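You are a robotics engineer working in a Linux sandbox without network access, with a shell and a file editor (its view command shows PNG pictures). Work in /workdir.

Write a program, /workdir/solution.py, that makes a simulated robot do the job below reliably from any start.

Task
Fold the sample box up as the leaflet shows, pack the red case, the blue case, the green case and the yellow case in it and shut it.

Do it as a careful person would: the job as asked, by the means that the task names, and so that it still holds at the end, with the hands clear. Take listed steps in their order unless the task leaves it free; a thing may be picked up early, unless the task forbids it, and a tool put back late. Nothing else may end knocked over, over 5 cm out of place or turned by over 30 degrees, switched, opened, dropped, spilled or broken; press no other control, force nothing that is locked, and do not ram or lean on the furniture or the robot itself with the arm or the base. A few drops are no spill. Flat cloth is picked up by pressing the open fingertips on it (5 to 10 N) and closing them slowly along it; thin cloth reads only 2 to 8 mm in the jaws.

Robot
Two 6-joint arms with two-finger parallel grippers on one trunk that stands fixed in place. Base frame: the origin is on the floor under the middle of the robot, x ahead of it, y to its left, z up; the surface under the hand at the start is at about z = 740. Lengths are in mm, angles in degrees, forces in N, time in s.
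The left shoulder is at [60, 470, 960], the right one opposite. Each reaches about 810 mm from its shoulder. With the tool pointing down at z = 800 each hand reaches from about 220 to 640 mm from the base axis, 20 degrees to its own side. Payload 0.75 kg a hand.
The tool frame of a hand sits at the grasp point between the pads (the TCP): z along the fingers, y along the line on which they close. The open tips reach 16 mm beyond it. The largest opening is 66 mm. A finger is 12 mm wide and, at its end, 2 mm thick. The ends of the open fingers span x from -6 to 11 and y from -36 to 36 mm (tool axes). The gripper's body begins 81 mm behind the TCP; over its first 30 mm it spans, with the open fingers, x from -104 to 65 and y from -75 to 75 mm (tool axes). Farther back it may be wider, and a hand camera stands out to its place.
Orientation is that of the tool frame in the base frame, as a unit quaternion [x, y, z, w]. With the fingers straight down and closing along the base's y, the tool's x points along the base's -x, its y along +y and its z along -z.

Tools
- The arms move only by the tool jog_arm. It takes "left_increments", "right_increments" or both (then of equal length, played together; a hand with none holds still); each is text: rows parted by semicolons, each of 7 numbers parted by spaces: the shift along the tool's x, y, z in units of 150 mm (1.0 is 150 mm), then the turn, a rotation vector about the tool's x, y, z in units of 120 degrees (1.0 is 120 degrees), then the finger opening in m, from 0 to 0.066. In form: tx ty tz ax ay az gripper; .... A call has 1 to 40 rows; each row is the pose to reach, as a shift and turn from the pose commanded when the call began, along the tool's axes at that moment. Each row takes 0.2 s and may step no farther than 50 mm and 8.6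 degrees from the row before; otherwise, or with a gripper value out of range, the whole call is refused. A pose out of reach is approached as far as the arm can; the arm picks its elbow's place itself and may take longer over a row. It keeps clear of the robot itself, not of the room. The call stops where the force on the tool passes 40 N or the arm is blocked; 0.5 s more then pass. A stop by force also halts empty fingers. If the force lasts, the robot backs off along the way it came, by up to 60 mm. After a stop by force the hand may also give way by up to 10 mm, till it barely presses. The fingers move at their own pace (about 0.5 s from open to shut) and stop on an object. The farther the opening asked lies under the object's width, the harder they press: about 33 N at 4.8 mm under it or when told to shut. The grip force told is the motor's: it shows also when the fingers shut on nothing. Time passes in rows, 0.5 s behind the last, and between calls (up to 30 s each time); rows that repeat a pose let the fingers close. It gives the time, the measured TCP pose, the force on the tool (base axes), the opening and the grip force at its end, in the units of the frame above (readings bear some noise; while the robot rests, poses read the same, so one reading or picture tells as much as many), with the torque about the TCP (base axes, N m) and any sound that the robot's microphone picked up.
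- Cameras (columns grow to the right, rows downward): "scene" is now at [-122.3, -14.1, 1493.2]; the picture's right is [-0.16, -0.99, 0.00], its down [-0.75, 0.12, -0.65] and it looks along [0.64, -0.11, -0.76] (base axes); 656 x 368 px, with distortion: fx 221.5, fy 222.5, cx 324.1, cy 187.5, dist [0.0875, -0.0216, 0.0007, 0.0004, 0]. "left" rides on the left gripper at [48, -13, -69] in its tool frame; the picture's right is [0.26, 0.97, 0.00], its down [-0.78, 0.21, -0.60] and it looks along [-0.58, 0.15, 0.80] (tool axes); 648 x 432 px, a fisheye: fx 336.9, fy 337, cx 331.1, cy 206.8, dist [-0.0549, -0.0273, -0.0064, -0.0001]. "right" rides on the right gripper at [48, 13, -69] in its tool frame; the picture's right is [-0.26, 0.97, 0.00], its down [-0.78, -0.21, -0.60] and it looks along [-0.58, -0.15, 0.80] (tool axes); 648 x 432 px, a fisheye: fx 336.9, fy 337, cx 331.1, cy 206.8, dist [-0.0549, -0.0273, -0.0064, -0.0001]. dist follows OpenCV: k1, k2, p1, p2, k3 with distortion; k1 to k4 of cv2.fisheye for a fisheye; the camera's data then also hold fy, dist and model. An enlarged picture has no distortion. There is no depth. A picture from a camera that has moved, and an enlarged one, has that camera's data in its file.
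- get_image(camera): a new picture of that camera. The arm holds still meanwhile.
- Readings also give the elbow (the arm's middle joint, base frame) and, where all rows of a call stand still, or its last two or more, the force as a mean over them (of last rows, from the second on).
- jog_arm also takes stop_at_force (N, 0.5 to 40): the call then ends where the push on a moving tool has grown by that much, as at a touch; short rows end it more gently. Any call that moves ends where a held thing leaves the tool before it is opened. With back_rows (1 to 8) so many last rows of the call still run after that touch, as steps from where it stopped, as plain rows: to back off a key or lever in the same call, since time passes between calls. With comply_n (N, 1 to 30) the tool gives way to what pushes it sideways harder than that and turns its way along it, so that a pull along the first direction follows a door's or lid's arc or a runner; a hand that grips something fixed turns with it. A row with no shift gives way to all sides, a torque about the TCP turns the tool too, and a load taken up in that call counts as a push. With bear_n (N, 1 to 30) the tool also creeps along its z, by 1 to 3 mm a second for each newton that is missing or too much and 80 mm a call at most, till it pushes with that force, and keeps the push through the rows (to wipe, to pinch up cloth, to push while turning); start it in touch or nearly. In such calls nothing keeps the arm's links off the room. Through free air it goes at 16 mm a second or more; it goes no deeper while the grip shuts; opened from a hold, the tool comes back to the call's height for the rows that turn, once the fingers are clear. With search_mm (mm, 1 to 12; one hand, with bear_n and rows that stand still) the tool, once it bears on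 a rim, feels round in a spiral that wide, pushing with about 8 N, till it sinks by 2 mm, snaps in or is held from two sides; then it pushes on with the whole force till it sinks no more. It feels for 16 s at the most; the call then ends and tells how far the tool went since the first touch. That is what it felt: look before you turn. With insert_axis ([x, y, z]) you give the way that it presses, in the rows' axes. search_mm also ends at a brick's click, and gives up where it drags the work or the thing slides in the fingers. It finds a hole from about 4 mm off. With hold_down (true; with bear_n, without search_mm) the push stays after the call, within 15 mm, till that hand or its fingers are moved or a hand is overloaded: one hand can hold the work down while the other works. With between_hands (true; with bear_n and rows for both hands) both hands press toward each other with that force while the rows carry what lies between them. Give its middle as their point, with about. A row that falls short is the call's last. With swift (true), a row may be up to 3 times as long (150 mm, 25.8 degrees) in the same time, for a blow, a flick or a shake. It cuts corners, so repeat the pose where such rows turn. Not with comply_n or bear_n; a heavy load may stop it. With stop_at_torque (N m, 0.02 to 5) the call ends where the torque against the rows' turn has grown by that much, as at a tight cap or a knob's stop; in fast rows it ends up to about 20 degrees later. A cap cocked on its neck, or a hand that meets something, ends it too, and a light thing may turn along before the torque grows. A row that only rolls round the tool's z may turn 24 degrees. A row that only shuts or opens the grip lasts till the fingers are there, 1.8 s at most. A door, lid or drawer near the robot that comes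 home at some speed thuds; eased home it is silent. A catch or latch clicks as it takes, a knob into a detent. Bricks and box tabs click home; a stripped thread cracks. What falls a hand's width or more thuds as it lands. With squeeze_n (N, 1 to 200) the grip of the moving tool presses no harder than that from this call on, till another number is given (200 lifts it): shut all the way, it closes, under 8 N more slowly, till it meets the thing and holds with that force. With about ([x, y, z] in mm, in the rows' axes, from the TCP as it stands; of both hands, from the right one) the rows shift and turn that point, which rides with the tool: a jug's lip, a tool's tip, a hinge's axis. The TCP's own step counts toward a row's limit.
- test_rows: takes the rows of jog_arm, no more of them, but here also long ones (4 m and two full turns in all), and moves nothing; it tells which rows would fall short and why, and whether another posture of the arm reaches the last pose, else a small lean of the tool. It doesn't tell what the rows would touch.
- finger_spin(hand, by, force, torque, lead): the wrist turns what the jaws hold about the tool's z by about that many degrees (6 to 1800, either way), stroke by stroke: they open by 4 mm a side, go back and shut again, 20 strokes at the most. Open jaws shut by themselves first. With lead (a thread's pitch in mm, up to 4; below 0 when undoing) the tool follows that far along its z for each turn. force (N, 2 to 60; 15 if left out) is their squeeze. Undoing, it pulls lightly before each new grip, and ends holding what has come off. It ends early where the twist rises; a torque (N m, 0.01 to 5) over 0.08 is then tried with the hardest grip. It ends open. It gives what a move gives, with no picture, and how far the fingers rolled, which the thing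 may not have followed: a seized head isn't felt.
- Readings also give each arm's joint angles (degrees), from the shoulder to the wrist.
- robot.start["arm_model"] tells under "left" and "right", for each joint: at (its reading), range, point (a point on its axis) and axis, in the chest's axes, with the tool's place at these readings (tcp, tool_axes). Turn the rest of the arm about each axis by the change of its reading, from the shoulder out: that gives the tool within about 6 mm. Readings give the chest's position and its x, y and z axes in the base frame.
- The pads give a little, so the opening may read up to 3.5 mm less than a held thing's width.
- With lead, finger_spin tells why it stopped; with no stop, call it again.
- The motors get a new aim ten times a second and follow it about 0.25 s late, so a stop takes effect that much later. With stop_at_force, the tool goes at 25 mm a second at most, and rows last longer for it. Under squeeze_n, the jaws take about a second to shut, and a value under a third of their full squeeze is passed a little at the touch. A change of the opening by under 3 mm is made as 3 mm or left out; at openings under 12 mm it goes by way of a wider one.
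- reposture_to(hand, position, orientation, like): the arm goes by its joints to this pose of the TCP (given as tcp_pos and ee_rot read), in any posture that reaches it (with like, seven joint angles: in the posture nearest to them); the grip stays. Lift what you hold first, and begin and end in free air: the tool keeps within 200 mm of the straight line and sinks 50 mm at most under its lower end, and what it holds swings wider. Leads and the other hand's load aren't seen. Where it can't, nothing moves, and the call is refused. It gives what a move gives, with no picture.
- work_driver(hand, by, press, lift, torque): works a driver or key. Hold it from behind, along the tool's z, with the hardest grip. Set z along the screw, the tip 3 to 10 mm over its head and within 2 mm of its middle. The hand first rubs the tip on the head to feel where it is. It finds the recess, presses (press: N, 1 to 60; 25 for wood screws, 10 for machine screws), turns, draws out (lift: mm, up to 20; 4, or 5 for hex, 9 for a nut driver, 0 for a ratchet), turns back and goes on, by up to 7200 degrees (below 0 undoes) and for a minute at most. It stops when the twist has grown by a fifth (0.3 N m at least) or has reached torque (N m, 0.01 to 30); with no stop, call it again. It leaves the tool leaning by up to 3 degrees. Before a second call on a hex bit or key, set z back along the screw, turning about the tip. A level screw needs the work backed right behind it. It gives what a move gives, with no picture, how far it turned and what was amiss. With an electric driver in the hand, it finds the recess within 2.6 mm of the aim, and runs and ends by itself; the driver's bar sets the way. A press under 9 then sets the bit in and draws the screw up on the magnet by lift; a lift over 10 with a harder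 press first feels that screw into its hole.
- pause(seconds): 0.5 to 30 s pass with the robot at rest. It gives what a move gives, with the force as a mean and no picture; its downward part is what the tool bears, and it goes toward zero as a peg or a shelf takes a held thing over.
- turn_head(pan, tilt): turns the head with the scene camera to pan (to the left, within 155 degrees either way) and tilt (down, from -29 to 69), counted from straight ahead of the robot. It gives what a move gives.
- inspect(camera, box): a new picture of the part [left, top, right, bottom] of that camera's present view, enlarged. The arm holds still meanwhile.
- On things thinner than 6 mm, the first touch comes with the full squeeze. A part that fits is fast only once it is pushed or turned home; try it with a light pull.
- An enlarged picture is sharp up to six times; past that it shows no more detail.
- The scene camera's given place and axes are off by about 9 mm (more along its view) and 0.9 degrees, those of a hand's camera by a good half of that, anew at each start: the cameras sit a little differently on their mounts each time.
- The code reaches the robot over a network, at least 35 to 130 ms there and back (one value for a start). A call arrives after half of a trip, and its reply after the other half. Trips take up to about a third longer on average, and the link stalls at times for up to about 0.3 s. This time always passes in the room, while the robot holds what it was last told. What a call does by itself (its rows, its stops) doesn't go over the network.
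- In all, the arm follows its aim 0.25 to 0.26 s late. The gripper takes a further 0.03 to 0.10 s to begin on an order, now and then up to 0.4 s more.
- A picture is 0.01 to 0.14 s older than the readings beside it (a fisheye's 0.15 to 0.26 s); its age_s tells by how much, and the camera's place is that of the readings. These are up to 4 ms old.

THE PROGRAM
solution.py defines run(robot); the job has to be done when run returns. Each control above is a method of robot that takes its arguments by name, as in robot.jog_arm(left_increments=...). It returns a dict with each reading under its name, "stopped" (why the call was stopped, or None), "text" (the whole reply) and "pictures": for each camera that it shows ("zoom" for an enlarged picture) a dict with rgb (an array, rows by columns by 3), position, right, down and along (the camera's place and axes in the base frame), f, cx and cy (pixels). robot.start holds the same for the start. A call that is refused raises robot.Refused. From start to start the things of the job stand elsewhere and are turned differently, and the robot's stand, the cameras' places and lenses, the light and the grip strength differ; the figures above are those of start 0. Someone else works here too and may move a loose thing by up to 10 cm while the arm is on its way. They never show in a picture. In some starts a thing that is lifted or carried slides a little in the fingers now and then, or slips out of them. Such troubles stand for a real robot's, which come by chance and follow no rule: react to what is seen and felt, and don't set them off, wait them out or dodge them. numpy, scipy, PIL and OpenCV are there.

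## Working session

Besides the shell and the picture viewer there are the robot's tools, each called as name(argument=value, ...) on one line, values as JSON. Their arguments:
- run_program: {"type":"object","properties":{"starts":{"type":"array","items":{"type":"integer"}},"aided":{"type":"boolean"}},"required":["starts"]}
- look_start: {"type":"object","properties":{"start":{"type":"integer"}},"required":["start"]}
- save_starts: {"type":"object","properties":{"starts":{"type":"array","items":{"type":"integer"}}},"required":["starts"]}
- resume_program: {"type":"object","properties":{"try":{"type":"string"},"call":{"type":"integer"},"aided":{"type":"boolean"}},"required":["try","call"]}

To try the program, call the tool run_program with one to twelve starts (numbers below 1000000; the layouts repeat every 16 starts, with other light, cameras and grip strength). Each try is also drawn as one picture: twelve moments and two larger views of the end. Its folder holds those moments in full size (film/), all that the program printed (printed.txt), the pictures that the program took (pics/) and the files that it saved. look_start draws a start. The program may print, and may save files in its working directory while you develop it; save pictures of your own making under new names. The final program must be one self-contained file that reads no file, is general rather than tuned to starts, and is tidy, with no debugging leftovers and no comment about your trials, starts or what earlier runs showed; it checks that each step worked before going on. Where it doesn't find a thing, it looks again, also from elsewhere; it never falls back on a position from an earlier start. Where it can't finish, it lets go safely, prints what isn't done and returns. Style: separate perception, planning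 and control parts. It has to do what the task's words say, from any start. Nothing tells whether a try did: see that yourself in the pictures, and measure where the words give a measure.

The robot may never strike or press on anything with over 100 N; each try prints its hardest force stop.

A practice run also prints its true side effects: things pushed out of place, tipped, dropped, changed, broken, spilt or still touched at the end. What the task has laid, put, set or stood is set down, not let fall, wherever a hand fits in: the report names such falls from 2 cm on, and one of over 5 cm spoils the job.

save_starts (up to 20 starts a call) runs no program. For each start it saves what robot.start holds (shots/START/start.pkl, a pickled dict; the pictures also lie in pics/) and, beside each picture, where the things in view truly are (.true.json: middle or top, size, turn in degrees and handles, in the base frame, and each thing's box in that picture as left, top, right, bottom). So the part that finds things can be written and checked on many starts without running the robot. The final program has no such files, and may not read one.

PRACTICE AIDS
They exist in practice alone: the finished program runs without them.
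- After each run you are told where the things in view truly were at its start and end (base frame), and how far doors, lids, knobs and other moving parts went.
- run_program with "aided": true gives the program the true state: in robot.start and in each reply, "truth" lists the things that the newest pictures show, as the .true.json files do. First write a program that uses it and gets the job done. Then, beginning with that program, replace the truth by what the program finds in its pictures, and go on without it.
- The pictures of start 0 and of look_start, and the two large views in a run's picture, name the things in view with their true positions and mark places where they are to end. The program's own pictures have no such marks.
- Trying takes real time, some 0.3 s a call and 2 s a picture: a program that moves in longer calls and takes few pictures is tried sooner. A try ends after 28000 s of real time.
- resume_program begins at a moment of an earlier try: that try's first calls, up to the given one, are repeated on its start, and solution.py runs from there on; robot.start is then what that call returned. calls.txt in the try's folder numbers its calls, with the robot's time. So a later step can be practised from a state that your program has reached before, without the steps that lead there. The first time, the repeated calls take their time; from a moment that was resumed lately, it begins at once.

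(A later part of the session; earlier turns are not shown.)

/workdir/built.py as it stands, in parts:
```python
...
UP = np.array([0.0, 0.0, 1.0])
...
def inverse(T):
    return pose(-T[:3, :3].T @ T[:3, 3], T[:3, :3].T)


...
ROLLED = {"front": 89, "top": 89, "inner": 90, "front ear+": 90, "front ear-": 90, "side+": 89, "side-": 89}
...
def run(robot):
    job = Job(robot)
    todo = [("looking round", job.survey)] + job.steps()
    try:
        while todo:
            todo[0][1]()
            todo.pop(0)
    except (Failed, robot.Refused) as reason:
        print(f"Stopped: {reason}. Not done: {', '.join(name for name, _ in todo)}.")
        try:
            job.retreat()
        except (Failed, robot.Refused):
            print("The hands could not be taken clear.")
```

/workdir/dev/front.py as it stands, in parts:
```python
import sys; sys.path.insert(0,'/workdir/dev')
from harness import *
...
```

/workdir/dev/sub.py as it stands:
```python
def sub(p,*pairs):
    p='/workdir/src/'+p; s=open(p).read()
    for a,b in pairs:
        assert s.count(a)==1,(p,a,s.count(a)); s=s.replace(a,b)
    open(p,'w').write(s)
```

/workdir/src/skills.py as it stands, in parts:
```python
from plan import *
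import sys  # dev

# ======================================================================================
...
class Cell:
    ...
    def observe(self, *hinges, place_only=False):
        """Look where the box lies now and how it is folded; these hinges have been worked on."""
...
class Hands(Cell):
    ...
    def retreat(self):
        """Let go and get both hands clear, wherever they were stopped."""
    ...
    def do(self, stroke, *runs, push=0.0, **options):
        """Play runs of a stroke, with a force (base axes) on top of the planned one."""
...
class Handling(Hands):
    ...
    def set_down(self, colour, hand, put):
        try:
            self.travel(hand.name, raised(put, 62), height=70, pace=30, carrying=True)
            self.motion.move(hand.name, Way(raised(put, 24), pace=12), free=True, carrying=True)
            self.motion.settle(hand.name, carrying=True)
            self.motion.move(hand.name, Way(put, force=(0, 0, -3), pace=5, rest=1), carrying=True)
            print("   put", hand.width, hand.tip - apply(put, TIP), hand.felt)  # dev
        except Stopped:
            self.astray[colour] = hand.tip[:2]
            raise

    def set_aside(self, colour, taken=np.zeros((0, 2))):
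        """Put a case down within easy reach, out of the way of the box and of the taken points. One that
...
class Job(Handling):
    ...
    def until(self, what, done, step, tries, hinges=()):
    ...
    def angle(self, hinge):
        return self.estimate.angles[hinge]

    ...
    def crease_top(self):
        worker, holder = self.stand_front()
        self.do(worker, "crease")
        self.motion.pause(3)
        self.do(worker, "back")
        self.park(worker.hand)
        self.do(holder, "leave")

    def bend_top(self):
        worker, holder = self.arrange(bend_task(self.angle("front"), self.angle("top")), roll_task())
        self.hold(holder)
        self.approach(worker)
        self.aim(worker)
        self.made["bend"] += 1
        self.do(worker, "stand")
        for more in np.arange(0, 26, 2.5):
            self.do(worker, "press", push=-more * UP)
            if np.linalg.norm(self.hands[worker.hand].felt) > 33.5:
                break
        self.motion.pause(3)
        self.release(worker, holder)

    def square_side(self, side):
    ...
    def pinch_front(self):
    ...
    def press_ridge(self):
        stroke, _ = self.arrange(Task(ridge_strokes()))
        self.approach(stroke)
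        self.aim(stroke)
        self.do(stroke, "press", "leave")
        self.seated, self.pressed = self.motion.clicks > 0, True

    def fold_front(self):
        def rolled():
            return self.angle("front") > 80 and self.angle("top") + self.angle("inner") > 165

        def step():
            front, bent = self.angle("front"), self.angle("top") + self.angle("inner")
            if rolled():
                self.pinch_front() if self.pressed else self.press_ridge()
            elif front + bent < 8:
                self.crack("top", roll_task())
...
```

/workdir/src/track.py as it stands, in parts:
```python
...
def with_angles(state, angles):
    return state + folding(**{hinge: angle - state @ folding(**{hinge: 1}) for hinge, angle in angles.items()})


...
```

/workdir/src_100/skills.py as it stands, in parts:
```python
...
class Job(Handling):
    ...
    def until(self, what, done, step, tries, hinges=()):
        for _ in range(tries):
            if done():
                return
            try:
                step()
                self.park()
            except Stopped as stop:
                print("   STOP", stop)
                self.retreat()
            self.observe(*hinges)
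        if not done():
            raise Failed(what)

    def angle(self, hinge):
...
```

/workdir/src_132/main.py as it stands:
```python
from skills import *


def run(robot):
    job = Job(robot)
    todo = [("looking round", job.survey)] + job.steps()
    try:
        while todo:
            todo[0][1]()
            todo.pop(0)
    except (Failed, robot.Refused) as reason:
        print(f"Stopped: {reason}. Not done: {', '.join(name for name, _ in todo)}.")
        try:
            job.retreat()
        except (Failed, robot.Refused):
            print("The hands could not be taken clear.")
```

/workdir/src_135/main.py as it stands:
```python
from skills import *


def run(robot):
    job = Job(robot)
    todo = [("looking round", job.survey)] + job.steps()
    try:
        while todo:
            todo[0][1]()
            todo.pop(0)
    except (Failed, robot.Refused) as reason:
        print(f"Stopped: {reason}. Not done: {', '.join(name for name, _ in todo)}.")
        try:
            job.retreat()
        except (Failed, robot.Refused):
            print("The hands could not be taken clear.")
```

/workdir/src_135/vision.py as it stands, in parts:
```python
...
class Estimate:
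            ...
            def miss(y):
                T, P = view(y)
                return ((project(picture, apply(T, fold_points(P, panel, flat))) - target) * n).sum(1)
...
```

```bash
cd /workdir; python3 - <<'E'
import sys; sys.path.insert(0,'/workdir/dev')
from sub import sub
sub('skills.py',('''        self.do(worker, "stand")
        for more in np.arange(0, 26, 2.5):
            self.do(worker, "press", push=-more * UP)
            if np.linalg.norm(self.hands[worker.hand].felt) > 33.5:
                break
''','''        self.do(worker, "stand")
        hand = self.hands[worker.hand]
        for more in range(0, 32, 2):
            self.do(worker, "press", push=-more * UP)
            flat = worker.miss("press", inverse(self.estimate.box) @ hand.tool)[2] < -0.5
            if np.linalg.norm(hand.felt) > (33 if flat else 36):
                break
'''),
('''        def rolled():
            return self.angle("front") > 80 and self.angle("top") + self.angle("inner") > 165
''','''        def rolled():
            """The wall stands only while the inner wall holds it: rolled in, or jammed against the floor."""
            jammed = not self.motion.clicks and 135 < self.angle("top") + self.angle("inner") < 165
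            if self.angle("front") < 80 or jammed:
                return False
            self.estimate.state = with_angles(self.estimate.state, ROLLED)
            return True
'''))
sub('main.py',('''    except (Failed, robot.Refused) as reason:''','''    except Exception as reason:'''))
E
sed -n '/def fold_front/,/def pack/p' src/skills.py; grep -n "def state" -A12 src/vision.py; tail -22 runs/135_start96/calls.txt | tr '\n' ';'; python3 build.py
```

```text
    def fold_front(self):
        def rolled():
            """The wall stands only while the inner wall holds it: rolled in, or jammed against the floor."""
            jammed = not self.motion.clicks and 135 < self.angle("top") + self.angle("inner") < 165
            if self.angle("front") < 80 or jammed:
                return False
            self.estimate.state = with_angles(self.estimate.state, ROLLED)
            return True

        def step():
            front, bent = self.angle("front"), self.angle("top") + self.angle("inner")
            if rolled():
                self.pinch_front() if self.pressed else self.press_ridge()
            elif front + bent < 8:
                self.crack("top", roll_task())
            elif bent < 56:
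                self.crease_top()
            elif front < 70 and bent > 85 and self.made["roll"] > self.made["bend"]:
                self.bend_top()
            else:
                self.roll_front()
        self.seated = self.pressed = False
        self.until("the front wall is not locked", lambda: rolled() and self.seated, step, 20, ["front", "top", "inner"])

    def pack(self, colour, *later):
174:    def state(self):
175-        return np.r_[self.x[self.WHOLE_BOX], self.offsets]
176-
177-    @state.setter
178:    def state(self, state):
179-        self.x[self.WHOLE_BOX], self.offsets = state[:-12], state[-12:]
180-
181-    def tool(self, hand, read):
182-        return pose(self.lift[hand] * UP) @ true_tool(hand, read, self.x[self.ARM[hand]])
183-
184-    def joints(self, hand, tool):
185-        return joints_to_read(hand, pose(-self.lift[hand] * UP) @ tool, self.x[self.ARM[hand]])
186-
187-    def reset(self, part, mean, spread):
188-        self.x[part] = mean
189-        self.cov[part, :] = self.cov[:, part] = 0
190-        self.cov[part, part] = np.diag(np.asarray(spread, float) ** 2)
1067 2231.6 s jog_arm;1068 2236.2 s jog_arm;1069 2238.9 s jog_arm;1070 2241.7 s jog_arm;1071 2244.2 s jog_arm;1072 2246.8 s jog_arm;1073 2250.8 s jog_arm;1074 2256.9 s jog_arm;1075 2263.4 s jog_arm;1076 2266.9 s jog_arm;1077 2271.3 s jog_arm;1078 2273.5 s jog_arm;1079 2282.1 s jog_arm;1080 2283.2 s jog_arm;1081 2283.3 s inspect;1082 2283.4 s inspect;1083 2283.5 s inspect;1084 2284.8 s inspect;1085 2285.7 s reposture_to;1086 2286.4 s reposture_to;1087 2287.6 s jog_arm;1088 2288.8 s jog_arm;unused: []
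unknown: []
2699 lines; longest 144
```

View /workdir/runs/135_start96/film/11_2289s.png

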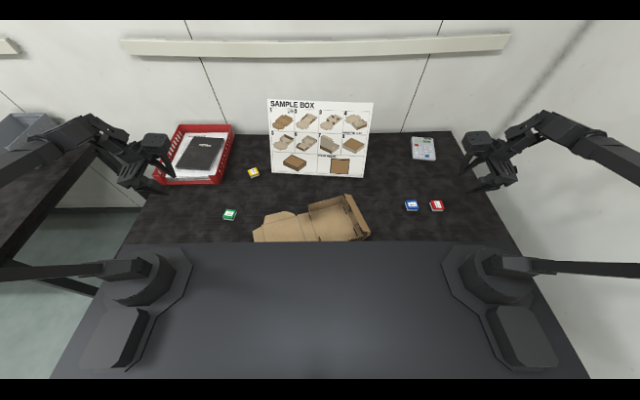

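```bash
cd /workdir; python3 - <<'E'
import sys; sys.path.insert(0,'/workdir/dev')
from sub import sub
sub('skills.py',('''            if self.angle("front") < 80 or jammed:
                return False
            self.estimate.state = with_angles(self.estimate.state, ROLLED)
            return True
''','''            return self.angle("front") > 80 and not jammed
'''),
('''            if rolled():
                self.pinch_front() if self.pressed else self.press_ridge()
''','''            if rolled():
                est.state = with_angles(est.state, ROLLED)
                self.pinch_front() if self.pressed else self.press_ridge()
'''),
('''            elif bent < 56:
''','''            elif bent < (66 if self.made["crease"] < 2 else 48):
'''),
('''        self.seated = self.pressed = False
        self.until("the front wall is not locked", lambda: rolled() and self.seated, step, 20, ["front", "top", "inner"])
''','''        est, self.seated, self.pressed = self.estimate, False, False
        self.until("the front wall is not locked", lambda: rolled() and self.seated, step, 20, ["front", "top", "inner"])
        est.state = with_angles(est.state, ROLLED)
'''),
('''        self.do(worker, "crease")
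''','''        self.made["crease"] += 1
        self.do(worker, "crease")
'''),
('''            except Stopped:
                print("   STOP", sys.exc_info()[1])  # dev
                self.retreat()
            self.observe(*hinges)
''','''            except Stopped as stop:
                print(f"A move was cut short ({stop}).")
                self.retreat()
            self.observe(*hinges)
            if hinges:
                print("Measured:", ", ".join(f"{hinge} {self.angle(hinge):.0f}" for hinge in hinges), "degrees.")
'''),
('''import sys  # dev
''',''))
sub('main.py',('''            todo[0][1]()
            todo.pop(0)
''','''            todo[0][1]()
            print(f"Done: {todo.pop(0)[0]}.")
'''))
E
python3 build.py && cp built.py solution.py && cp built.py built_143.py && cp -r src src_143
```

```text
unused: []
unknown: []
2702 lines; longest 144
```

run_program(starts=[112,113,115,117,119,120,121,122,123,124])

```text
start 112: the program ran to its end; ended at 2029 s after 1060 calls; force stops 0; side effects: none; picture: runs/143_start112/film.png
truly, at the start (base frame, mm): sample box middle [300.0, 25.0, 741.0], turned 32.0 degrees; red case middle [375.0, -298.0, 749.0], turned -1.0 degrees; sample box inside top [299.0, 26.0, 743.0], turned 32.0 degrees; blue case middle [406.0, -189.0, 749.0], turned 119.0 degrees; green case middle [337.0, 344.0, 749.0], turned 80.0 degrees; yellow case middle [562.0, 287.0, 749.0], turned -151.0 degrees; sample box right back ear middle [344.0, 169.0, 741.0], turned to 0.0 degrees (shut 90.0, open 0.0); sample box right side middle [397.0, 86.0, 741.0], turned to 0.0 degrees (shut 90.0, open 0.0); sample box right lid wing middle [283.0, 246.0, 741.0], turned to 0.0 degrees (shut 90.0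, open 0.0); sample box back wall middle [247.0, 109.0, 741.0], turned to -0.0 degrees (shut 90.0, open 0.0); sample box lid middle [197.0, 188.0, 741.0], turned to -0.0 degrees (shut 90.0, open 0.0); sample box wall top middle [367.0, -81.0, 741.0], turned to -0.0 degrees (shut 90.0, open 0.0); sample box inner wall middle [381.0, -103.0, 741.0], turned to 0.0 degrees (shut 90.0, open 0.0); sample box right front ear middle [451.0, 0.0, 741.0], turned to -0.0 degrees (shut 90.0, open 0.0); sample box front wall middle [353.0, -59.0, 741.0], turned to -0.0 degrees (shut 90.0, open 0.0); sample box left front ear middle [258.0, -122.0, 741.0], turned to -0.0 degrees (shut 90.0, open 0.0)
truly, at the end (base frame, mm): yellow case middle [351.0, -11.0, 752.0], turned 104.0 degrees; sample box wall top middle [410.0, -100.0, 787.0], turned to 87.5 degrees (shut 90.0, open 0.0); sample box front wall middle [411.0, -103.0, 764.0], turned to 89.3 degrees (shut 90.0, open 0.0); sample box inner wall middle [409.0, -96.0, 765.0], turned to 91.6 degrees (shut 90.0, open 0.0); notebook middle [666.0, 540.0, 774.0], turned -95.0 degrees; sample box left side middle [304.0, -51.0, 764.0], turned to 89.3 degrees (shut 90.0, open 0.0); sample box left lid wing middle [308.0, -45.0, 768.0], turned to 93.8 degrees (shut 90.0, open 0.0)
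truly, parts that move: sample box right back ear turns from 90 (shut) to 0 (open) degrees: 0 at the start, -14.1 to 152.8 on the way, 89.4 at the end; sample box right side turns from 90 (shut) to 0 (open) degrees: 0 at the start, 0 to 142.8 on the way, 89.3 at the end; sample box right lid wing turns from 90 (shut) to 0 (open) degrees: 0 at the start, 0 to 167.5 on the way, 97.9 at the end; sample box back wall turns from 90 (shut) to 0 (open) degrees: -0 at the start, -0.7 to 90.6 on the way, 87.3 at the end; sample box lid turns from 90 (shut) to 0 (open) degrees: -0 at the start, -1.7 to 93.6 on the way, 93.6 at the end; sample box wall top turns from 90 (shut) to 0 (open) degrees: -0 at the start, -0 to 97.3 on the way, 87.5 at the end; sample box inner wall turns from 90 (shut) to 0 (open) degrees: 0 at the start, 0 to 119.2 on the way, 91.6 at the end; sample box right front ear turns from 90 (shut) to 0 (open) degrees: -0 at the start, -13.8 to 138.3 on the way, 89.6 at the end
Done: looking round.
Measured: side+ 18 degrees.
Measured: side+ 82 degrees.
Done: side+.
Measured: side- 21 degrees.
Measured: side- 82 degrees.
Done: side-.
Measured: back ear+ 89 degrees.
Done: back ear+.
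Measured: back ear- 94 degrees.
Done: back ear-.
Measured: front ear+ 81 degrees.
Done: front ear+.
Measured: front ear- 79 degrees.
Done: front ear-.
Measured: front 0, top 8, inner 5 degrees.
Measured: front 50, top 65, inner 17 degrees.
Measured: front 51, top 58, inner 54 degrees.
Measured: front 40, top 58, inner 61 degrees.
Measured: front 52, top 58, inner 59 degrees.
Measured: front 46, top 63, inner 53 degrees.
Measured: front 52, top 56, inner 61 degrees.
Measured: front 49, top 69, inner 45 degrees.
Measured: front 90, top 87, inner 90 degrees.
Measured: front 90, top 92, inner 86 degrees.
Done: front.
Done: red.
Done: blue.
Done: green.
Done: yellow.
Done: checking the cases.
Measured: wing- 27 degrees.
Measured: wing- 94 degrees.
Done: wing-.
Measured: wing+ 8 degrees.
Measured: wing+ 16 degrees.
Measured: wing+ 98 degrees.
Done: wing+.
Measured: flap 22 degrees.
Measured: flap 68 degrees.
Done: flap.
Done: checking the cases again.
Measured: back 0, lid 7, flap 63 degrees.
Measured: back 5, lid 4, flap 58 degrees.
Measured: back 38, lid 3, flap 60 degrees.
Measured: back 88, lid 94, flap 116 degrees.
Done: lid.

start 113: the program ran to its end; ended at 1501 s after 816 calls; force stops 0; side effects: none; picture: runs/143_start113/film.png
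truly, at the start (base frame, mm): sample box middle [341.0, -53.0, 741.0], turned -37.0 degrees; red case middle [380.0, -303.0, 749.0], turned -148.0 degrees; sample box inside top [342.0, -51.0, 743.0], turned -37.0 degrees; blue case middle [480.0, -312.0, 749.0], turned 79.0 degrees; green case middle [369.0, 307.0, 749.0], turned 86.0 degrees; yellow case middle [473.0, 311.0, 749.0], turned 93.0 degrees; sample box left lid wing middle [375.0, 167.0, 741.0], turned to 0.0 degrees (shut 90.0, open 0.0); sample box left back ear middle [309.0, 95.0, 741.0], turned to 0.0 degrees (shut 90.0, open 0.0); sample box lid middle [457.0, 102.0, 741.0], turned to 0.0 degrees (shut 90.0, open 0.0); sample box back wall middle [400.0, 27.0, 741.0], turned to -0.0 degrees (shut 90.0, open 0.0); sample box left side middle [249.0, 16.0, 741.0], turned to 0.0 degrees (shut 90.0, open 0.0); sample box front wall middle [281.0, -132.0, 741.0], turned to -0.0 degrees (shut 90.0, open 0.0); sample box wall top middle [266.0, -153.0, 741.0], turned to -0.0 degrees (shut 90.0, open 0.0); sample box inner wall middle [251.0, -173.0, 741.0], turned to 0.0 degrees (shut 90.0, open 0.0); sample box lid flap middle [510.0, 174.0, 741.0], turned to 0.0 degrees (shut 90.0, open 0.0); sample box left front ear middle [189.0, -66.0, 741.0], turned to -0.0 degrees (shut 90.0, open 0.0)
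truly, at the end (base frame, mm): sample box inside top [376.0, -30.0, 743.0], turned -9.0 degrees; yellow case middle [343.0, 7.0, 752.0], turned 82.0 degrees; sample box wall top middle [364.0, -104.0, 787.0], turned to 89.1 degrees (shut 90.0, open 0.0); sample box front wall middle [364.0, -107.0, 764.0], turned to 89.3 degrees (shut 90.0, open 0.0); sample box inner wall middle [365.0, -100.0, 764.0], turned to 90.0 degrees (shut 90.0, open 0.0); sample box lid flap middle [365.0, -96.0, 762.0], turned to 84.7 degrees (shut 90.0, open 0.0); notebook middle [666.0, 540.0, 774.0], turned -95.0 degrees; stack of paper middle [671.0, 550.0, 756.0], turned -88.0 degrees
truly, parts that move: sample box left lid wing turns from 90 (shut) to 0 (open) degrees: 0 at the start, 0 to 160.5 on the way, 94.7 at the end; sample box left back ear turns from 90 (shut) to 0 (open) degrees: 0 at the start, -27.9 to 152.3 on the way, 89.4 at the end; sample box lid turns from 90 (shut) to 0 (open) degrees: 0 at the start, -1.1 to 94.9 on the way, 94.9 at the end; sample box back wall turns from 90 (shut) to 0 (open) degrees: -0 at the start, -0.2 to 90.6 on the way, 87.4 at the end; sample box left side turns from 90 (shut) to 0 (open) degrees: 0 at the start, 0 to 146.7 on the way, 90.4 at the end; sample box front wall turns from 90 (shut) to 0 (open) degrees: -0 at the start, -0.2 to 90.6 on the way, 89.3 at the end; sample box wall top turns from 90 (shut) to 0 (open) degrees: -0 at the start, -0 to 96.9 on the way, 89.1 at the end; sample box inner wall turns from 90 (shut) to 0 (open) degrees: 0 at the start, -0.1 to 110 on the way, 90 at the end
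Done: looking round.
Measured: side+ 19 degrees.
Measured: side+ 83 degrees.
Done: side+.
Measured: side- 18 degrees.
Measured: side- 85 degrees.
Done: side-.
Measured: back ear+ 93 degrees.
Done: back ear+.
Measured: back ear- 89 degrees.
Done: back ear-.
Measured: front ear+ 83 degrees.
Done: front ear+.
Measured: front ear- 81 degrees.
Done: front ear-.
Measured: front -1, top 9, inner 3 degrees.
Measured: front 50, top 69, inner 1 degrees.
Measured: front 89, top 79, inner 100 degrees.
Measured: front 88, top 88, inner 93 degrees.
Done: front.
Done: red.
Done: blue.
Done: green.
Done: yellow.
Done: checking the cases.
Measured: wing- 24 degrees.
Measured: wing- 93 degrees.
Done: wing-.
Measured: wing+ 29 degrees.
Measured: wing+ 102 degrees.
Done: wing+.
Measured: flap 27 degrees.
Measured: flap 64 degrees.
Done: flap.
Done: checking the cases again.
Measured: back 5, lid -1, flap 63 degrees.
Measured: back 39, lid 2, flap 62 degrees.
Measured: back 87, lid 96, flap 72 degrees.
Done: lid.

start 115: the program ran to its end; ended at 1570 s after 843 calls; force stops 0; side effects: none; picture: runs/143_start115/film.png
truly, at the start (base frame, mm): sample box middle [318.0, -70.0, 741.0], turned 12.0 degrees; red case middle [396.0, -299.0, 749.0], turned 48.0 degrees; sample box inside top [317.0, -68.0, 743.0], turned 12.0 degrees; blue case middle [315.0, -323.0, 749.0], turned -133.0 degrees; green case middle [308.0, 295.0, 749.0], turned 113.0 degrees; yellow case middle [446.0, 325.0, 749.0], turned 104.0 degrees; sample box wall top middle [345.0, -192.0, 741.0], turned to -0.0 degrees (shut 90.0, open 0.0); sample box front wall middle [339.0, -167.0, 741.0], turned to -0.0 degrees (shut 90.0, open 0.0); sample box inner wall middle [350.0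, -217.0, 741.0], turned to 0.0 degrees (shut 90.0, open 0.0); sample box right front ear middle [451.0, -144.0, 741.0], turned to -0.0 degrees (shut 90.0, open 0.0); sample box left front ear middle [228.0, -194.0, 741.0], turned to -0.0 degrees (shut 90.0, open 0.0); sample box right lid wing middle [377.0, 144.0, 741.0], turned to 0.0 degrees (shut 90.0, open 0.0); sample box right side middle [429.0, -45.0, 741.0], turned to 0.0 degrees (shut 90.0, open 0.0); sample box right back ear middle [408.0, 51.0, 741.0], turned to 0.0 degrees (shut 90.0, open 0.0); sample box back wall middle [296.0, 27.0, 741.0], turned to -0.0 degrees (shut 90.0, open 0.0); sample box lid middle [276.0, 119.0, 741.0], turned to 0.0 degrees (shut 90.0, open 0.0)
truly, at the end (base frame, mm): sample box inside top [350.0, -68.0, 743.0], turned 8.0 degrees; yellow case middle [309.0, -42.0, 752.0], turned 98.0 degrees; sample box wall top middle [360.0, -143.0, 787.0], turned to 88.9 degrees (shut 90.0, open 0.0); sample box front wall middle [361.0, -146.0, 764.0], turned to 89.3 degrees (shut 90.0, open 0.0); sample box inner wall middle [360.0, -139.0, 765.0], turned to 90.2 degrees (shut 90.0, open 0.0); sample box lid flap middle [359.0, -135.0, 763.0], turned to 84.8 degrees (shut 90.0, open 0.0); sample box left side middle [259.0, -83.0, 764.0], turned to 89.6 degrees (shut 90.0, open 0.0); sample box left lid wing middle [265.0, -77.0, 767.0], turned to 96.0 degrees (shut 90.0, open 0.0); sample box lid middle [349.0, -63.0, 784.0], turned to 94.8 degrees (shut 90.0, open 0.0); notebook middle [666.0, 540.0, 774.0], turned -95.0 degrees
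truly, parts that move: sample box wall top turns from 90 (shut) to 0 (open) degrees: -0 at the start, -0 to 97.8 on the way, 88.9 at the end; sample box front wall turns from 90 (shut) to 0 (open) degrees: -0 at the start, -0.2 to 90.6 on the way, 89.3 at the end; sample box inner wall turns from 90 (shut) to 0 (open) degrees: 0 at the start, 0 to 111.1 on the way, 90.2 at the end; sample box right front ear turns from 90 (shut) to 0 (open) degrees: -0 at the start, -27.1 to 140.3 on the way, 89.6 at the end; sample box left front ear turns from 90 (shut) to 0 (open) degrees: -0 at the start, -25.3 to 140.8 on the way, 89.6 at the end; sample box right lid wing turns from 90 (shut) to 0 (open) degrees: 0 at the start, 0 to 172 on the way, 101.6 at the end; sample box right side turns from 90 (shut) to 0 (open) degrees: 0 at the start, 0 to 145.9 on the way, 90.9 at the end; sample box right back ear turns from 90 (shut) to 0 (open) degrees: 0 at the start, -27 to 155.2 on the way, 89.4 at the end
Done: looking round.
Measured: side+ 21 degrees.
Measured: side+ 84 degrees.
Done: side+.
Measured: side- 21 degrees.
Measured: side- 85 degrees.
Done: side-.
Measured: back ear+ 91 degrees.
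Done: back ear+.
Measured: back ear- 94 degrees.
Done: back ear-.
Measured: front ear+ 82 degrees.
Done: front ear+.
Measured: front ear- 81 degrees.
Done: front ear-.
Measured: front -0, top 4, inner 10 degrees.
Measured: front 51, top 61, inner 14 degrees.
Measured: front 88, top 76, inner 102 degrees.
Measured: front 88, top 90, inner 89 degrees.
Done: front.
Done: red.
Done: blue.
Done: green.
Done: yellow.
Done: checking the cases.
Measured: wing- 17 degrees.
Measured: wing- 96 degrees.
Done: wing-.
Measured: wing+ 8 degrees.
Measured: wing+ 23 degrees.
Measured: wing+ 102 degrees.
Done: wing+.
Measured: flap 22 degrees.
Measured: flap 67 degrees.
Done: flap.
Done: checking the cases again.
Measured: back 4, lid 1, flap 65 degrees.
Measured: back 38, lid 3, flap 65 degrees.
Measured: back 91, lid 92, flap 51 degrees.
Done: lid.

start 117: the program ran to its end; ended at 1608 s after 844 calls; force stops 0; side effects: none; picture: runs/143_start117/film.png
truly, at the start (base frame, mm): sample box middle [351.0, -156.0, 741.0], turned 32.0 degrees; red case middle [304.0, -405.0, 749.0], turned 62.0 degrees; sample box inside top [350.0, -155.0, 743.0], turned 32.0 degrees; blue case middle [624.0, -335.0, 749.0], turned 89.0 degrees; green case middle [291.0, 227.0, 749.0], turned -54.0 degrees; yellow case middle [491.0, 348.0, 749.0], turned -16.0 degrees; sample box right lid wing middle [336.0, 65.0, 741.0], turned to 0.0 degrees (shut 90.0, open 0.0); sample box right back ear middle [396.0, -13.0, 741.0], turned to 0.0 degrees (shut 90.0, open 0.0); sample box lid middle [249.0, 8.0, 741.0], turned to -0.0 degrees (shut 90.0, open 0.0); sample box back wall middle [299.0, -72.0, 741.0], turned to -0.0 degrees (shut 90.0, open 0.0); sample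 box lid flap middle [202.0, 84.0, 741.0], turned to 0.0 degrees (shut 90.0, open 0.0); sample box front wall middle [404.0, -241.0, 741.0], turned to -0.0 degrees (shut 90.0, open 0.0); sample box right side middle [448.0, -96.0, 741.0], turned to 0.0 degrees (shut 90.0, open 0.0); sample box wall top middle [417.0, -263.0, 741.0], turned to -0.0 degrees (shut 90.0, open 0.0); sample box left front ear middle [308.0, -303.0, 741.0], turned to -0.0 degrees (shut 90.0, open 0.0); sample box left side middle [254.0, -217.0, 741.0], turned to 0.0 degrees (shut 90.0, open 0.0)
truly, at the end (base frame, mm): yellow case middle [365.0, -59.0, 752.0], turned -170.0 degrees; sample box wall top middle [418.0, -158.0, 787.0], turned to 88.4 degrees (shut 90.0, open 0.0); sample box front wall middle [419.0, -161.0, 764.0], turned to 89.3 degrees (shut 90.0, open 0.0); sample box inner wall middle [417.0, -154.0, 765.0], turned to 90.7 degrees (shut 90.0, open 0.0); sample box lid flap middle [417.0, -150.0, 765.0], turned to 85.9 degrees (shut 90.0, open 0.0); sample box left side middle [315.0, -100.0, 764.0], turned to 89.3 degrees (shut 90.0, open 0.0); sample box left lid wing middle [322.0, -95.0, 768.0], turned to 97.3 degrees (shut 90.0, open 0.0); sample box lid middle [405.0, -78.0, 785.0], turned to 93.8 degrees (shut 90.0, open 0.0)
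truly, parts that move: sample box right lid wing turns from 90 (shut) to 0 (open) degrees: 0 at the start, 0 to 172 on the way, 101.4 at the end; sample box right back ear turns from 90 (shut) to 0 (open) degrees: 0 at the start, -24.5 to 154.6 on the way, 89.4 at the end; sample box lid turns from 90 (shut) to 0 (open) degrees: -0 at the start, -0.9 to 93.8 on the way, 93.8 at the end; sample box back wall turns from 90 (shut) to 0 (open) degrees: -0 at the start, -0.2 to 90.6 on the way, 87.4 at the end; sample box lid flap turns from 90 (shut) to 0 (open) degrees: 0 at the start, 0 to 114.5 on the way, 85.9 at the end; sample box front wall turns from 90 (shut) to 0 (open) degrees: -0 at the start, -0.2 to 90.6 on the way, 89.3 at the end; sample box right side turns from 90 (shut) to 0 (open) degrees: 0 at the start, 0 to 145 on the way, 90.1 at the end; sample box wall top turns from 90 (shut) to 0 (open) degrees: -0 at the start, -0.1 to 98.1 on the way, 88.4 at the end
Done: looking round.
Measured: side+ 5 degrees.
Measured: side+ 15 degrees.
Measured: side+ 82 degrees.
Done: side+.
Measured: side- 0 degrees.
Measured: side- 19 degrees.
Measured: side- 84 degrees.
Done: side-.
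Measured: back ear+ 90 degrees.
Done: back ear+.
Measured: back ear- 95 degrees.
Done: back ear-.
Measured: front ear+ 82 degrees.
Done: front ear+.
Measured: front ear- 82 degrees.
Done: front ear-.
Measured: front 0, top 7, inner 6 degrees.
Measured: front 50, top 53, inner 31 degrees.
Measured: front 88, top 78, inner 101 degrees.
Measured: front 87, top 84, inner 96 degrees.
Done: front.
Done: red.
Done: blue.
Done: green.
Done: yellow.
Done: checking the cases.
Measured: wing- 23 degrees.
Measured: wing- 96 degrees.
Done: wing-.
Measured: wing+ 28 degrees.
Measured: wing+ 102 degrees.
Done: wing+.
Measured: flap 23 degrees.
Measured: flap 65 degrees.
Done: flap.
Done: checking the cases again.
Measured: back 7, lid -1, flap 62 degrees.
Measured: back 40, lid 1, flap 55 degrees.
Measured: back 86, lid 95, flap 69 degrees.
Done: lid.

start 119: the program ran to its end; ended at 1479 s after 815 calls; force stops 0; side effects: none; picture: runs/143_start119/film.png
truly, at the start (base frame, mm): sample box middle [441.0, -74.0, 741.0], turned 2.0 degrees; red case middle [447.0, -300.0, 749.0], turned 25.0 degrees; sample box inside top [441.0, -72.0, 743.0], turned 2.0 degrees; blue case middle [640.0, -215.0, 749.0], turned 4.0 degrees; green case middle [548.0, 286.0, 749.0], turned 66.0 degrees; yellow case middle [316.0, 267.0, 749.0], turned -51.0 degrees; sample box lid flap middle [433.0, 209.0, 741.0], turned to 0.0 degrees (shut 90.0, open 0.0); sample box left lid wing middle [331.0, 119.0, 741.0], turned to 0.0 degrees (shut 90.0, open 0.0); sample box lid middle [435.0, 119.0, 741.0], turned to 0.0 degrees (shut 90.0, open 0.0); sample box left front ear middle [330.0, -179.0, 741.0], turned to -0.0 degrees (shut 90.0, open 0.0); sample box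 wall top middle [444.0, -199.0, 741.0], turned to -0.0 degrees (shut 90.0, open 0.0); sample box front wall middle [444.0, -173.0, 741.0], turned to -0.0 degrees (shut 90.0, open 0.0); sample box inner wall middle [445.0, -224.0, 741.0], turned to 0.0 degrees (shut 90.0, open 0.0); sample box back wall middle [438.0, 25.0, 741.0], turned to -0.0 degrees (shut 90.0, open 0.0); sample box left back ear middle [324.0, 21.0, 741.0], turned to 0.0 degrees (shut 90.0, open 0.0); sample box left side middle [327.0, -77.0, 741.0], turned to 0.0 degrees (shut 90.0, open 0.0)
truly, at the end (base frame, mm): yellow case middle [344.0, 9.0, 752.0], turned 5.0 degrees; sample box wall top middle [392.0, -90.0, 787.0], turned to 88.4 degrees (shut 90.0, open 0.0); sample box front wall middle [392.0, -94.0, 764.0], turned to 89.3 degrees (shut 90.0, open 0.0); sample box inner wall middle [392.0, -87.0, 765.0], turned to 90.7 degrees (shut 90.0, open 0.0); sample box lid flap middle [391.0, -82.0, 765.0], turned to 85.5 degrees (shut 90.0, open 0.0); sample box back wall middle [378.0, 60.0, 764.0], turned to 87.3 degrees (shut 90.0, open 0.0)
truly, parts that move: sample box lid flap turns from 90 (shut) to 0 (open) degrees: 0 at the start, 0 to 118.2 on the way, 85.5 at the end; sample box left lid wing turns from 90 (shut) to 0 (open) degrees: 0 at the start, 0 to 160 on the way, 93.9 at the end; sample box lid turns from 90 (shut) to 0 (open) degrees: 0 at the start, -0.8 to 94.1 on the way, 94.1 at the end; sample box left front ear turns from 90 (shut) to 0 (open) degrees: -0 at the start, -18 to 139.6 on the way, 89.6 at the end; sample box wall top turns from 90 (shut) to 0 (open) degrees: -0 at the start, -0 to 98.1 on the way, 88.4 at the end; sample box front wall turns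 from 90 (shut) to 0 (open) degrees: -0 at the start, -0.2 to 90.6 on the way, 89.3 at the end; sample box inner wall turns from 90 (shut) to 0 (open) degrees: 0 at the start, -0.1 to 112.3 on the way, 90.7 at the end; sample box back wall turns from 90 (shut) to 0 (open) degrees: -0 at the start, -0.7 to 90.6 on the way, 87.3 at the end
Done: looking round.
Measured: side+ 6 degrees.
Measured: side+ 14 degrees.
Measured: side+ 84 degrees.
Done: side+.
Measured: side- 21 degrees.
Measured: side- 80 degrees.
Done: side-.
Measured: back ear+ 92 degrees.
Done: back ear+.
Measured: back ear- 92 degrees.
Done: back ear-.
Measured: front ear+ 81 degrees.
Done: front ear+.
Measured: front ear- 82 degrees.
Done: front ear-.
Measured: front -0, top 6, inner 7 degrees.
Measured: front 50, top 68, inner 8 degrees.
Measured: front 90, top 85, inner 93 degrees.
Measured: front 89, top 94, inner 84 degrees.
Done: front.
Done: red.
Done: blue.
Done: green.
Done: yellow.
Done: checking the cases.
Measured: wing- 24 degrees.
Measured: wing- 94 degrees.
Done: wing-.
Measured: wing+ 7 degrees.
Measured: wing+ 16 degrees.
Measured: wing+ 96 degrees.
Done: wing+.
Measured: flap 20 degrees.
Measured: flap 68 degrees.
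Done: flap.
Done: checking the cases again.
Measured: back 6, lid -1, flap 66 degrees.
Measured: back 41, lid -0, flap 63 degrees.
Measured: back 89, lid 94, flap 76 degrees.
Done: lid.

start 120: the program ran to its end; ended at 1606 s after 913 calls; force stops 3, the hardest at 40 N; side effects: none; picture: runs/143_start120/film.png
truly, at the start (base frame, mm): sample box middle [363.0, -74.0, 741.0], turned -17.0 degrees; red case middle [429.0, -392.0, 749.0], turned -37.0 degrees; sample box inside top [364.0, -72.0, 743.0], turned -17.0 degrees; blue case middle [541.0, -288.0, 749.0], turned -83.0 degrees; green case middle [338.0, 269.0, 749.0], turned 91.0 degrees; yellow case middle [564.0, 254.0, 749.0], turned -135.0 degrees; sample box wall top middle [328.0, -194.0, 741.0], turned to -0.0 degrees (shut 90.0, open 0.0); sample box inner wall middle [321.0, -218.0, 741.0], turned to 0.0 degrees (shut 90.0, open 0.0); sample box front wall middle [335.0, -169.0, 741.0], turned to -0.0 degrees (shut 90.0, open 0.0); sample box right front ear middle [444.0, -204.0, 741.0], turned to -0.0 degrees (shut 90.0, open 0.0); sample box left lid wing middle [319.0, 144.0, 741.0], turned to 0.0 degrees (shut 90.0, open 0.0); sample box left back ear middle [282.0, 53.0, 741.0], turned to 0.0 degrees (shut 90.0, open 0.0); sample box lid middle [418.0, 111.0, 741.0], turned to 0.0 degrees (shut 90.0, open 0.0); sample box left front ear middle [225.0, -139.0, 741.0], turned to -0.0 degrees (shut 90.0, open 0.0); sample box back wall middle [391.0, 21.0, 741.0], turned to -0.0 degrees (shut 90.0, open 0.0); sample box right side middle [473.0, -106.0, 741.0], turned to 0.0 degrees (shut 90.0, open 0.0)
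truly, at the end (base frame, mm): sample box middle [360.0, -83.0, 741.0], turned -4.0 degrees; yellow case middle [324.0, -49.0, 752.0], turned 176.0 degrees; sample box wall top middle [355.0, -157.0, 787.0], turned to 88.8 degrees (shut 90.0, open 0.0); sample box front wall middle [355.0, -160.0, 764.0], turned to 89.3 degrees (shut 90.0, open 0.0); sample box inner wall middle [356.0, -153.0, 765.0], turned to 90.3 degrees (shut 90.0, open 0.0); sample box lid flap middle [356.0, -148.0, 763.0], turned to 84.9 degrees (shut 90.0, open 0.0); sample box lid middle [361.0, -76.0, 784.0], turned to 94.7 degrees (shut 90.0, open 0.0); sample box left side middle [269.0, -77.0, 764.0], turned to 89.6 degrees (shut 90.0, open 0.0); sample box left lid wing middle [275.0, -73.0, 767.0], turned to 95.7 degrees (shut 90.0, open 0.0); sample box right side middle [451.0, -89.0, 764.0], turned to 91.1 degrees (shut 90.0, open 0.0); sample box right lid wing middle [444.0, -84.0, 767.0], turned to 101.5 degrees (shut 90.0, open 0.0)
truly, parts that move: sample box wall top turns from 90 (shut) to 0 (open) degrees: -0 at the start, -0.1 to 98.1 on the way, 88.8 at the end; sample box inner wall turns from 90 (shut) to 0 (open) degrees: 0 at the start, -0.1 to 110.4 on the way, 90.3 at the end; sample box front wall turns from 90 (shut) to 0 (open) degrees: -0 at the start, -0.2 to 90.6 on the way, 89.3 at the end; sample box right front ear turns from 90 (shut) to 0 (open) degrees: -0 at the start, -21.4 to 141 on the way, 89.6 at the end; sample box left lid wing turns from 90 (shut) to 0 (open) degrees: 0 at the start, 0 to 162.4 on the way, 95.7 at the end; sample box left back ear turns from 90 (shut) to 0 (open) degrees: 0 at the start, -28.4 to 155 on the way, 90.7 at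 the end; sample box lid turns from 90 (shut) to 0 (open) degrees: 0 at the start, -1 to 94.7 on the way, 94.7 at the end; sample box left front ear turns from 90 (shut) to 0 (open) degrees: -0 at the start, -28.4 to 139.7 on the way, 89.6 at the end
Done: looking round.
Measured: side+ 6 degrees.
A move was cut short (stopped in row 12 (right hand): the force on the tool passed its limit at 40 N (the readings are from after the stop); the commanded pose is now the measured one).
Measured: side+ 7 degrees.
A move was cut short (stopped in row 13 (right hand): the force on the tool passed its limit at 40 N (the readings are from after the stop); the commanded pose is now the measured one).
Measured: side+ 7 degrees.
A move was cut short (stopped in row 13 (right hand): the force on the tool passed its limit at 40 N (the readings are from after the stop); the commanded pose is now the measured one).
Measured: side+ 6 degrees.
Measured: side+ 16 degrees.
Measured: side+ 84 degrees.
Done: side+.
Measured: side- 18 degrees.
Measured: side- 85 degrees.
Done: side-.
Measured: back ear+ 91 degrees.
Done: back ear+.
Measured: back ear- 91 degrees.
Done: back ear-.
Measured: front ear+ 83 degrees.
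Done: front ear+.
Measured: front ear- 80 degrees.
Done: front ear-.
Measured: front -1, top 9, inner 6 degrees.
Measured: front 50, top 70, inner 8 degrees.
Measured: front 90, top 91, inner 86 degrees.
Measured: front 90, top 99, inner 79 degrees.
Done: front.
Done: red.
Done: blue.
Done: green.
Done: yellow.
Done: checking the cases.
Measured: wing- 26 degrees.
Measured: wing- 94 degrees.
Done: wing-.
Measured: wing+ 27 degrees.
Measured: wing+ 102 degrees.
Done: wing+.
Measured: flap 22 degrees.
Measured: flap 67 degrees.
Done: flap.
Done: checking the cases again.
Measured: back 4, lid 0, flap 65 degrees.
Measured: back 38, lid 2, flap 64 degrees.
Measured: back 86, lid 97, flap 76 degrees.
Done: lid.

start 121: the program ran to its end; ended at 1491 s after 780 calls; force stops 0; side effects: none; picture: runs/143_start121/film.png
truly, at the start (base frame, mm): sample box middle [451.0, 26.0, 741.0], turned 5.0 degrees; red case middle [479.0, -271.0, 749.0], turned -61.0 degrees; sample box inside top [451.0, 28.0, 743.0], turned 5.0 degrees; blue case middle [523.0, -348.0, 749.0], turned -63.0 degrees; green case middle [418.0, 445.0, 749.0], turned 20.0 degrees; yellow case middle [337.0, 381.0, 749.0], turned -50.0 degrees; sample box lid flap middle [429.0, 308.0, 741.0], turned to 0.0 degrees (shut 90.0, open 0.0); sample box lid middle [436.0, 219.0, 741.0], turned to 0.0 degrees (shut 90.0, open 0.0); sample box right lid wing middle [539.0, 230.0, 741.0], turned to 0.0 degrees (shut 90.0, open 0.0); sample box left lid wing middle [332.0, 214.0, 741.0], turned to 0.0 degrees (shut 90.0, open 0.0); sample box back wall middle [443.0, 125.0, 741.0], turned to -0.0 degrees (shut 90.0, open 0.0); sample box right back ear middle [557.0, 134.0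, 741.0], turned to 0.0 degrees (shut 90.0, open 0.0); sample box left back ear middle [330.0, 116.0, 741.0], turned to 0.0 degrees (shut 90.0, open 0.0); sample box left front ear middle [345.0, -84.0, 741.0], turned to -0.0 degrees (shut 90.0, open 0.0); sample box left side middle [337.0, 17.0, 741.0], turned to 0.0 degrees (shut 90.0, open 0.0); sample box right side middle [565.0, 35.0, 741.0], turned to 0.0 degrees (shut 90.0, open 0.0)
truly, at the end (base frame, mm): yellow case middle [347.0, 5.0, 752.0], turned -90.0 degrees; sample box wall top middle [386.0, -100.0, 787.0], turned to 89.2 degrees (shut 90.0, open 0.0); sample box front wall middle [386.0, -104.0, 764.0], turned to 89.3 degrees (shut 90.0, open 0.0); sample box inner wall middle [386.0, -97.0, 764.0], turned to 89.9 degrees (shut 90.0, open 0.0); sample box lid flap middle [386.0, -92.0, 766.0], turned to 86.2 degrees (shut 90.0, open 0.0); sample box back wall middle [387.0, 51.0, 764.0], turned to 87.3 degrees (shut 90.0, open 0.0)
truly, parts that move: sample box lid flap turns from 90 (shut) to 0 (open) degrees: 0 at the start, 0 to 112.7 on the way, 86.2 at the end; sample box lid turns from 90 (shut) to 0 (open) degrees: 0 at the start, -0.8 to 93.4 on the way, 93.4 at the end; sample box right lid wing turns from 90 (shut) to 0 (open) degrees: 0 at the start, 0 to 172 on the way, 100.9 at the end; sample box left lid wing turns from 90 (shut) to 0 (open) degrees: 0 at the start, 0 to 161 on the way, 95 at the end; sample box back wall turns from 90 (shut) to 0 (open) degrees: -0 at the start, -0.4 to 90.6 on the way, 87.3 at the end; sample box right back ear turns from 90 (shut) to 0 (open) degrees: 0 at the start, -14.4 to 155.2 on the way, 89.3 at the end; sample box left back ear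 turns from 90 (shut) to 0 (open) degrees: 0 at the start, -22 to 153.4 on the way, 89.4 at the end; sample box left front ear turns from 90 (shut) to 0 (open) degrees: -0 at the start, -21.6 to 141.6 on the way, 89.6 at the end
Done: looking round.
Measured: side+ 21 degrees.
Measured: side+ 82 degrees.
Done: side+.
Measured: side- 20 degrees.
Measured: side- 84 degrees.
Done: side-.
Measured: back ear+ 93 degrees.
Done: back ear+.
Measured: back ear- 91 degrees.
Done: back ear-.
Measured: front ear+ 81 degrees.
Done: front ear+.
Measured: front ear- 81 degrees.
Done: front ear-.
Measured: front -0, top 11, inner 2 degrees.
Measured: front 50, top 68, inner 12 degrees.
Measured: front 90, top 84, inner 95 degrees.
Measured: front 89, top 96, inner 82 degrees.
Done: front.
Done: red.
Done: blue.
Done: green.
Done: yellow.
Done: checking the cases.
Measured: wing- 14 degrees.
Measured: wing- 94 degrees.
Done: wing-.
Measured: wing+ 28 degrees.
Measured: wing+ 102 degrees.
Done: wing+.
Measured: flap 25 degrees.
Measured: flap 64 degrees.
Done: flap.
Done: checking the cases again.
Measured: back 4, lid 1, flap 65 degrees.
Measured: back 39, lid 2, flap 60 degrees.
Measured: back 87, lid 94, flap 90 degrees.
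Done: lid.

start 122: the program ran to its end; ended at 1479 s after 777 calls; force stops 0; side effects: none; picture: runs/143_start122/film.png
truly, at the start (base frame, mm): sample box middle [357.0, -25.0, 741.0], turned -8.0 degrees; red case middle [339.0, -344.0, 749.0], turned -161.0 degrees; sample box inside top [357.0, -24.0, 743.0], turned -8.0 degrees; blue case middle [377.0, -268.0, 749.0], turned 156.0 degrees; green case middle [276.0, 315.0, 749.0], turned 180.0 degrees; yellow case middle [474.0, 343.0, 749.0], turned -114.0 degrees; sample box back wall middle [370.0, 73.0, 741.0], turned to -0.0 degrees (shut 90.0, open 0.0); sample box lid middle [383.0, 166.0, 741.0], turned to 0.0 degrees (shut 90.0, open 0.0); sample box left lid wing middle [280.0, 183.0, 741.0], turned to 0.0 degrees (shut 90.0, open 0.0); sample box left back ear middle [257.0, 88.0, 741.0], turned to 0.0 degrees (shut 90.0, open 0.0); sample box front wall middle [343.0, -124.0, 741.0], turned to -0.0 degrees (shut 90.0, open 0.0); sample box wall top middle [340.0, -149.0, 741.0], turned to -0.0 degrees (shut 90.0, open 0.0); sample box inner wall middle [337.0, -174.0, 741.0], turned to 0.0 degrees (shut 90.0, open 0.0); sample box lid flap middle [395.0, 255.0, 741.0], turned to 0.0 degrees (shut 90.0, open 0.0); sample box left front ear middle [230.0, -111.0, 741.0], turned to -0.0 degrees (shut 90.0, open 0.0); sample box left side middle [244.0, -10.0, 741.0], turned to 0.0 degrees (shut 90.0, open 0.0)
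truly, at the end (base frame, mm): sample box middle [393.0, -49.0, 741.0], turned 0.0 degrees; yellow case middle [353.0, -19.0, 752.0], turned 179.0 degrees; sample box wall top middle [392.0, -123.0, 787.0], turned to 88.6 degrees (shut 90.0, open 0.0); sample box front wall middle [392.0, -126.0, 764.0], turned to 89.3 degrees (shut 90.0, open 0.0); sample box inner wall middle [392.0, -119.0, 765.0], turned to 90.5 degrees (shut 90.0, open 0.0); sample box lid flap middle [392.0, -114.0, 767.0], turned to 86.3 degrees (shut 90.0, open 0.0); notebook middle [666.0, 540.0, 774.0], turned -95.0 degrees; sample box left side middle [301.0, -49.0, 764.0], turned to 89.2 degrees (shut 90.0, open 0.0)
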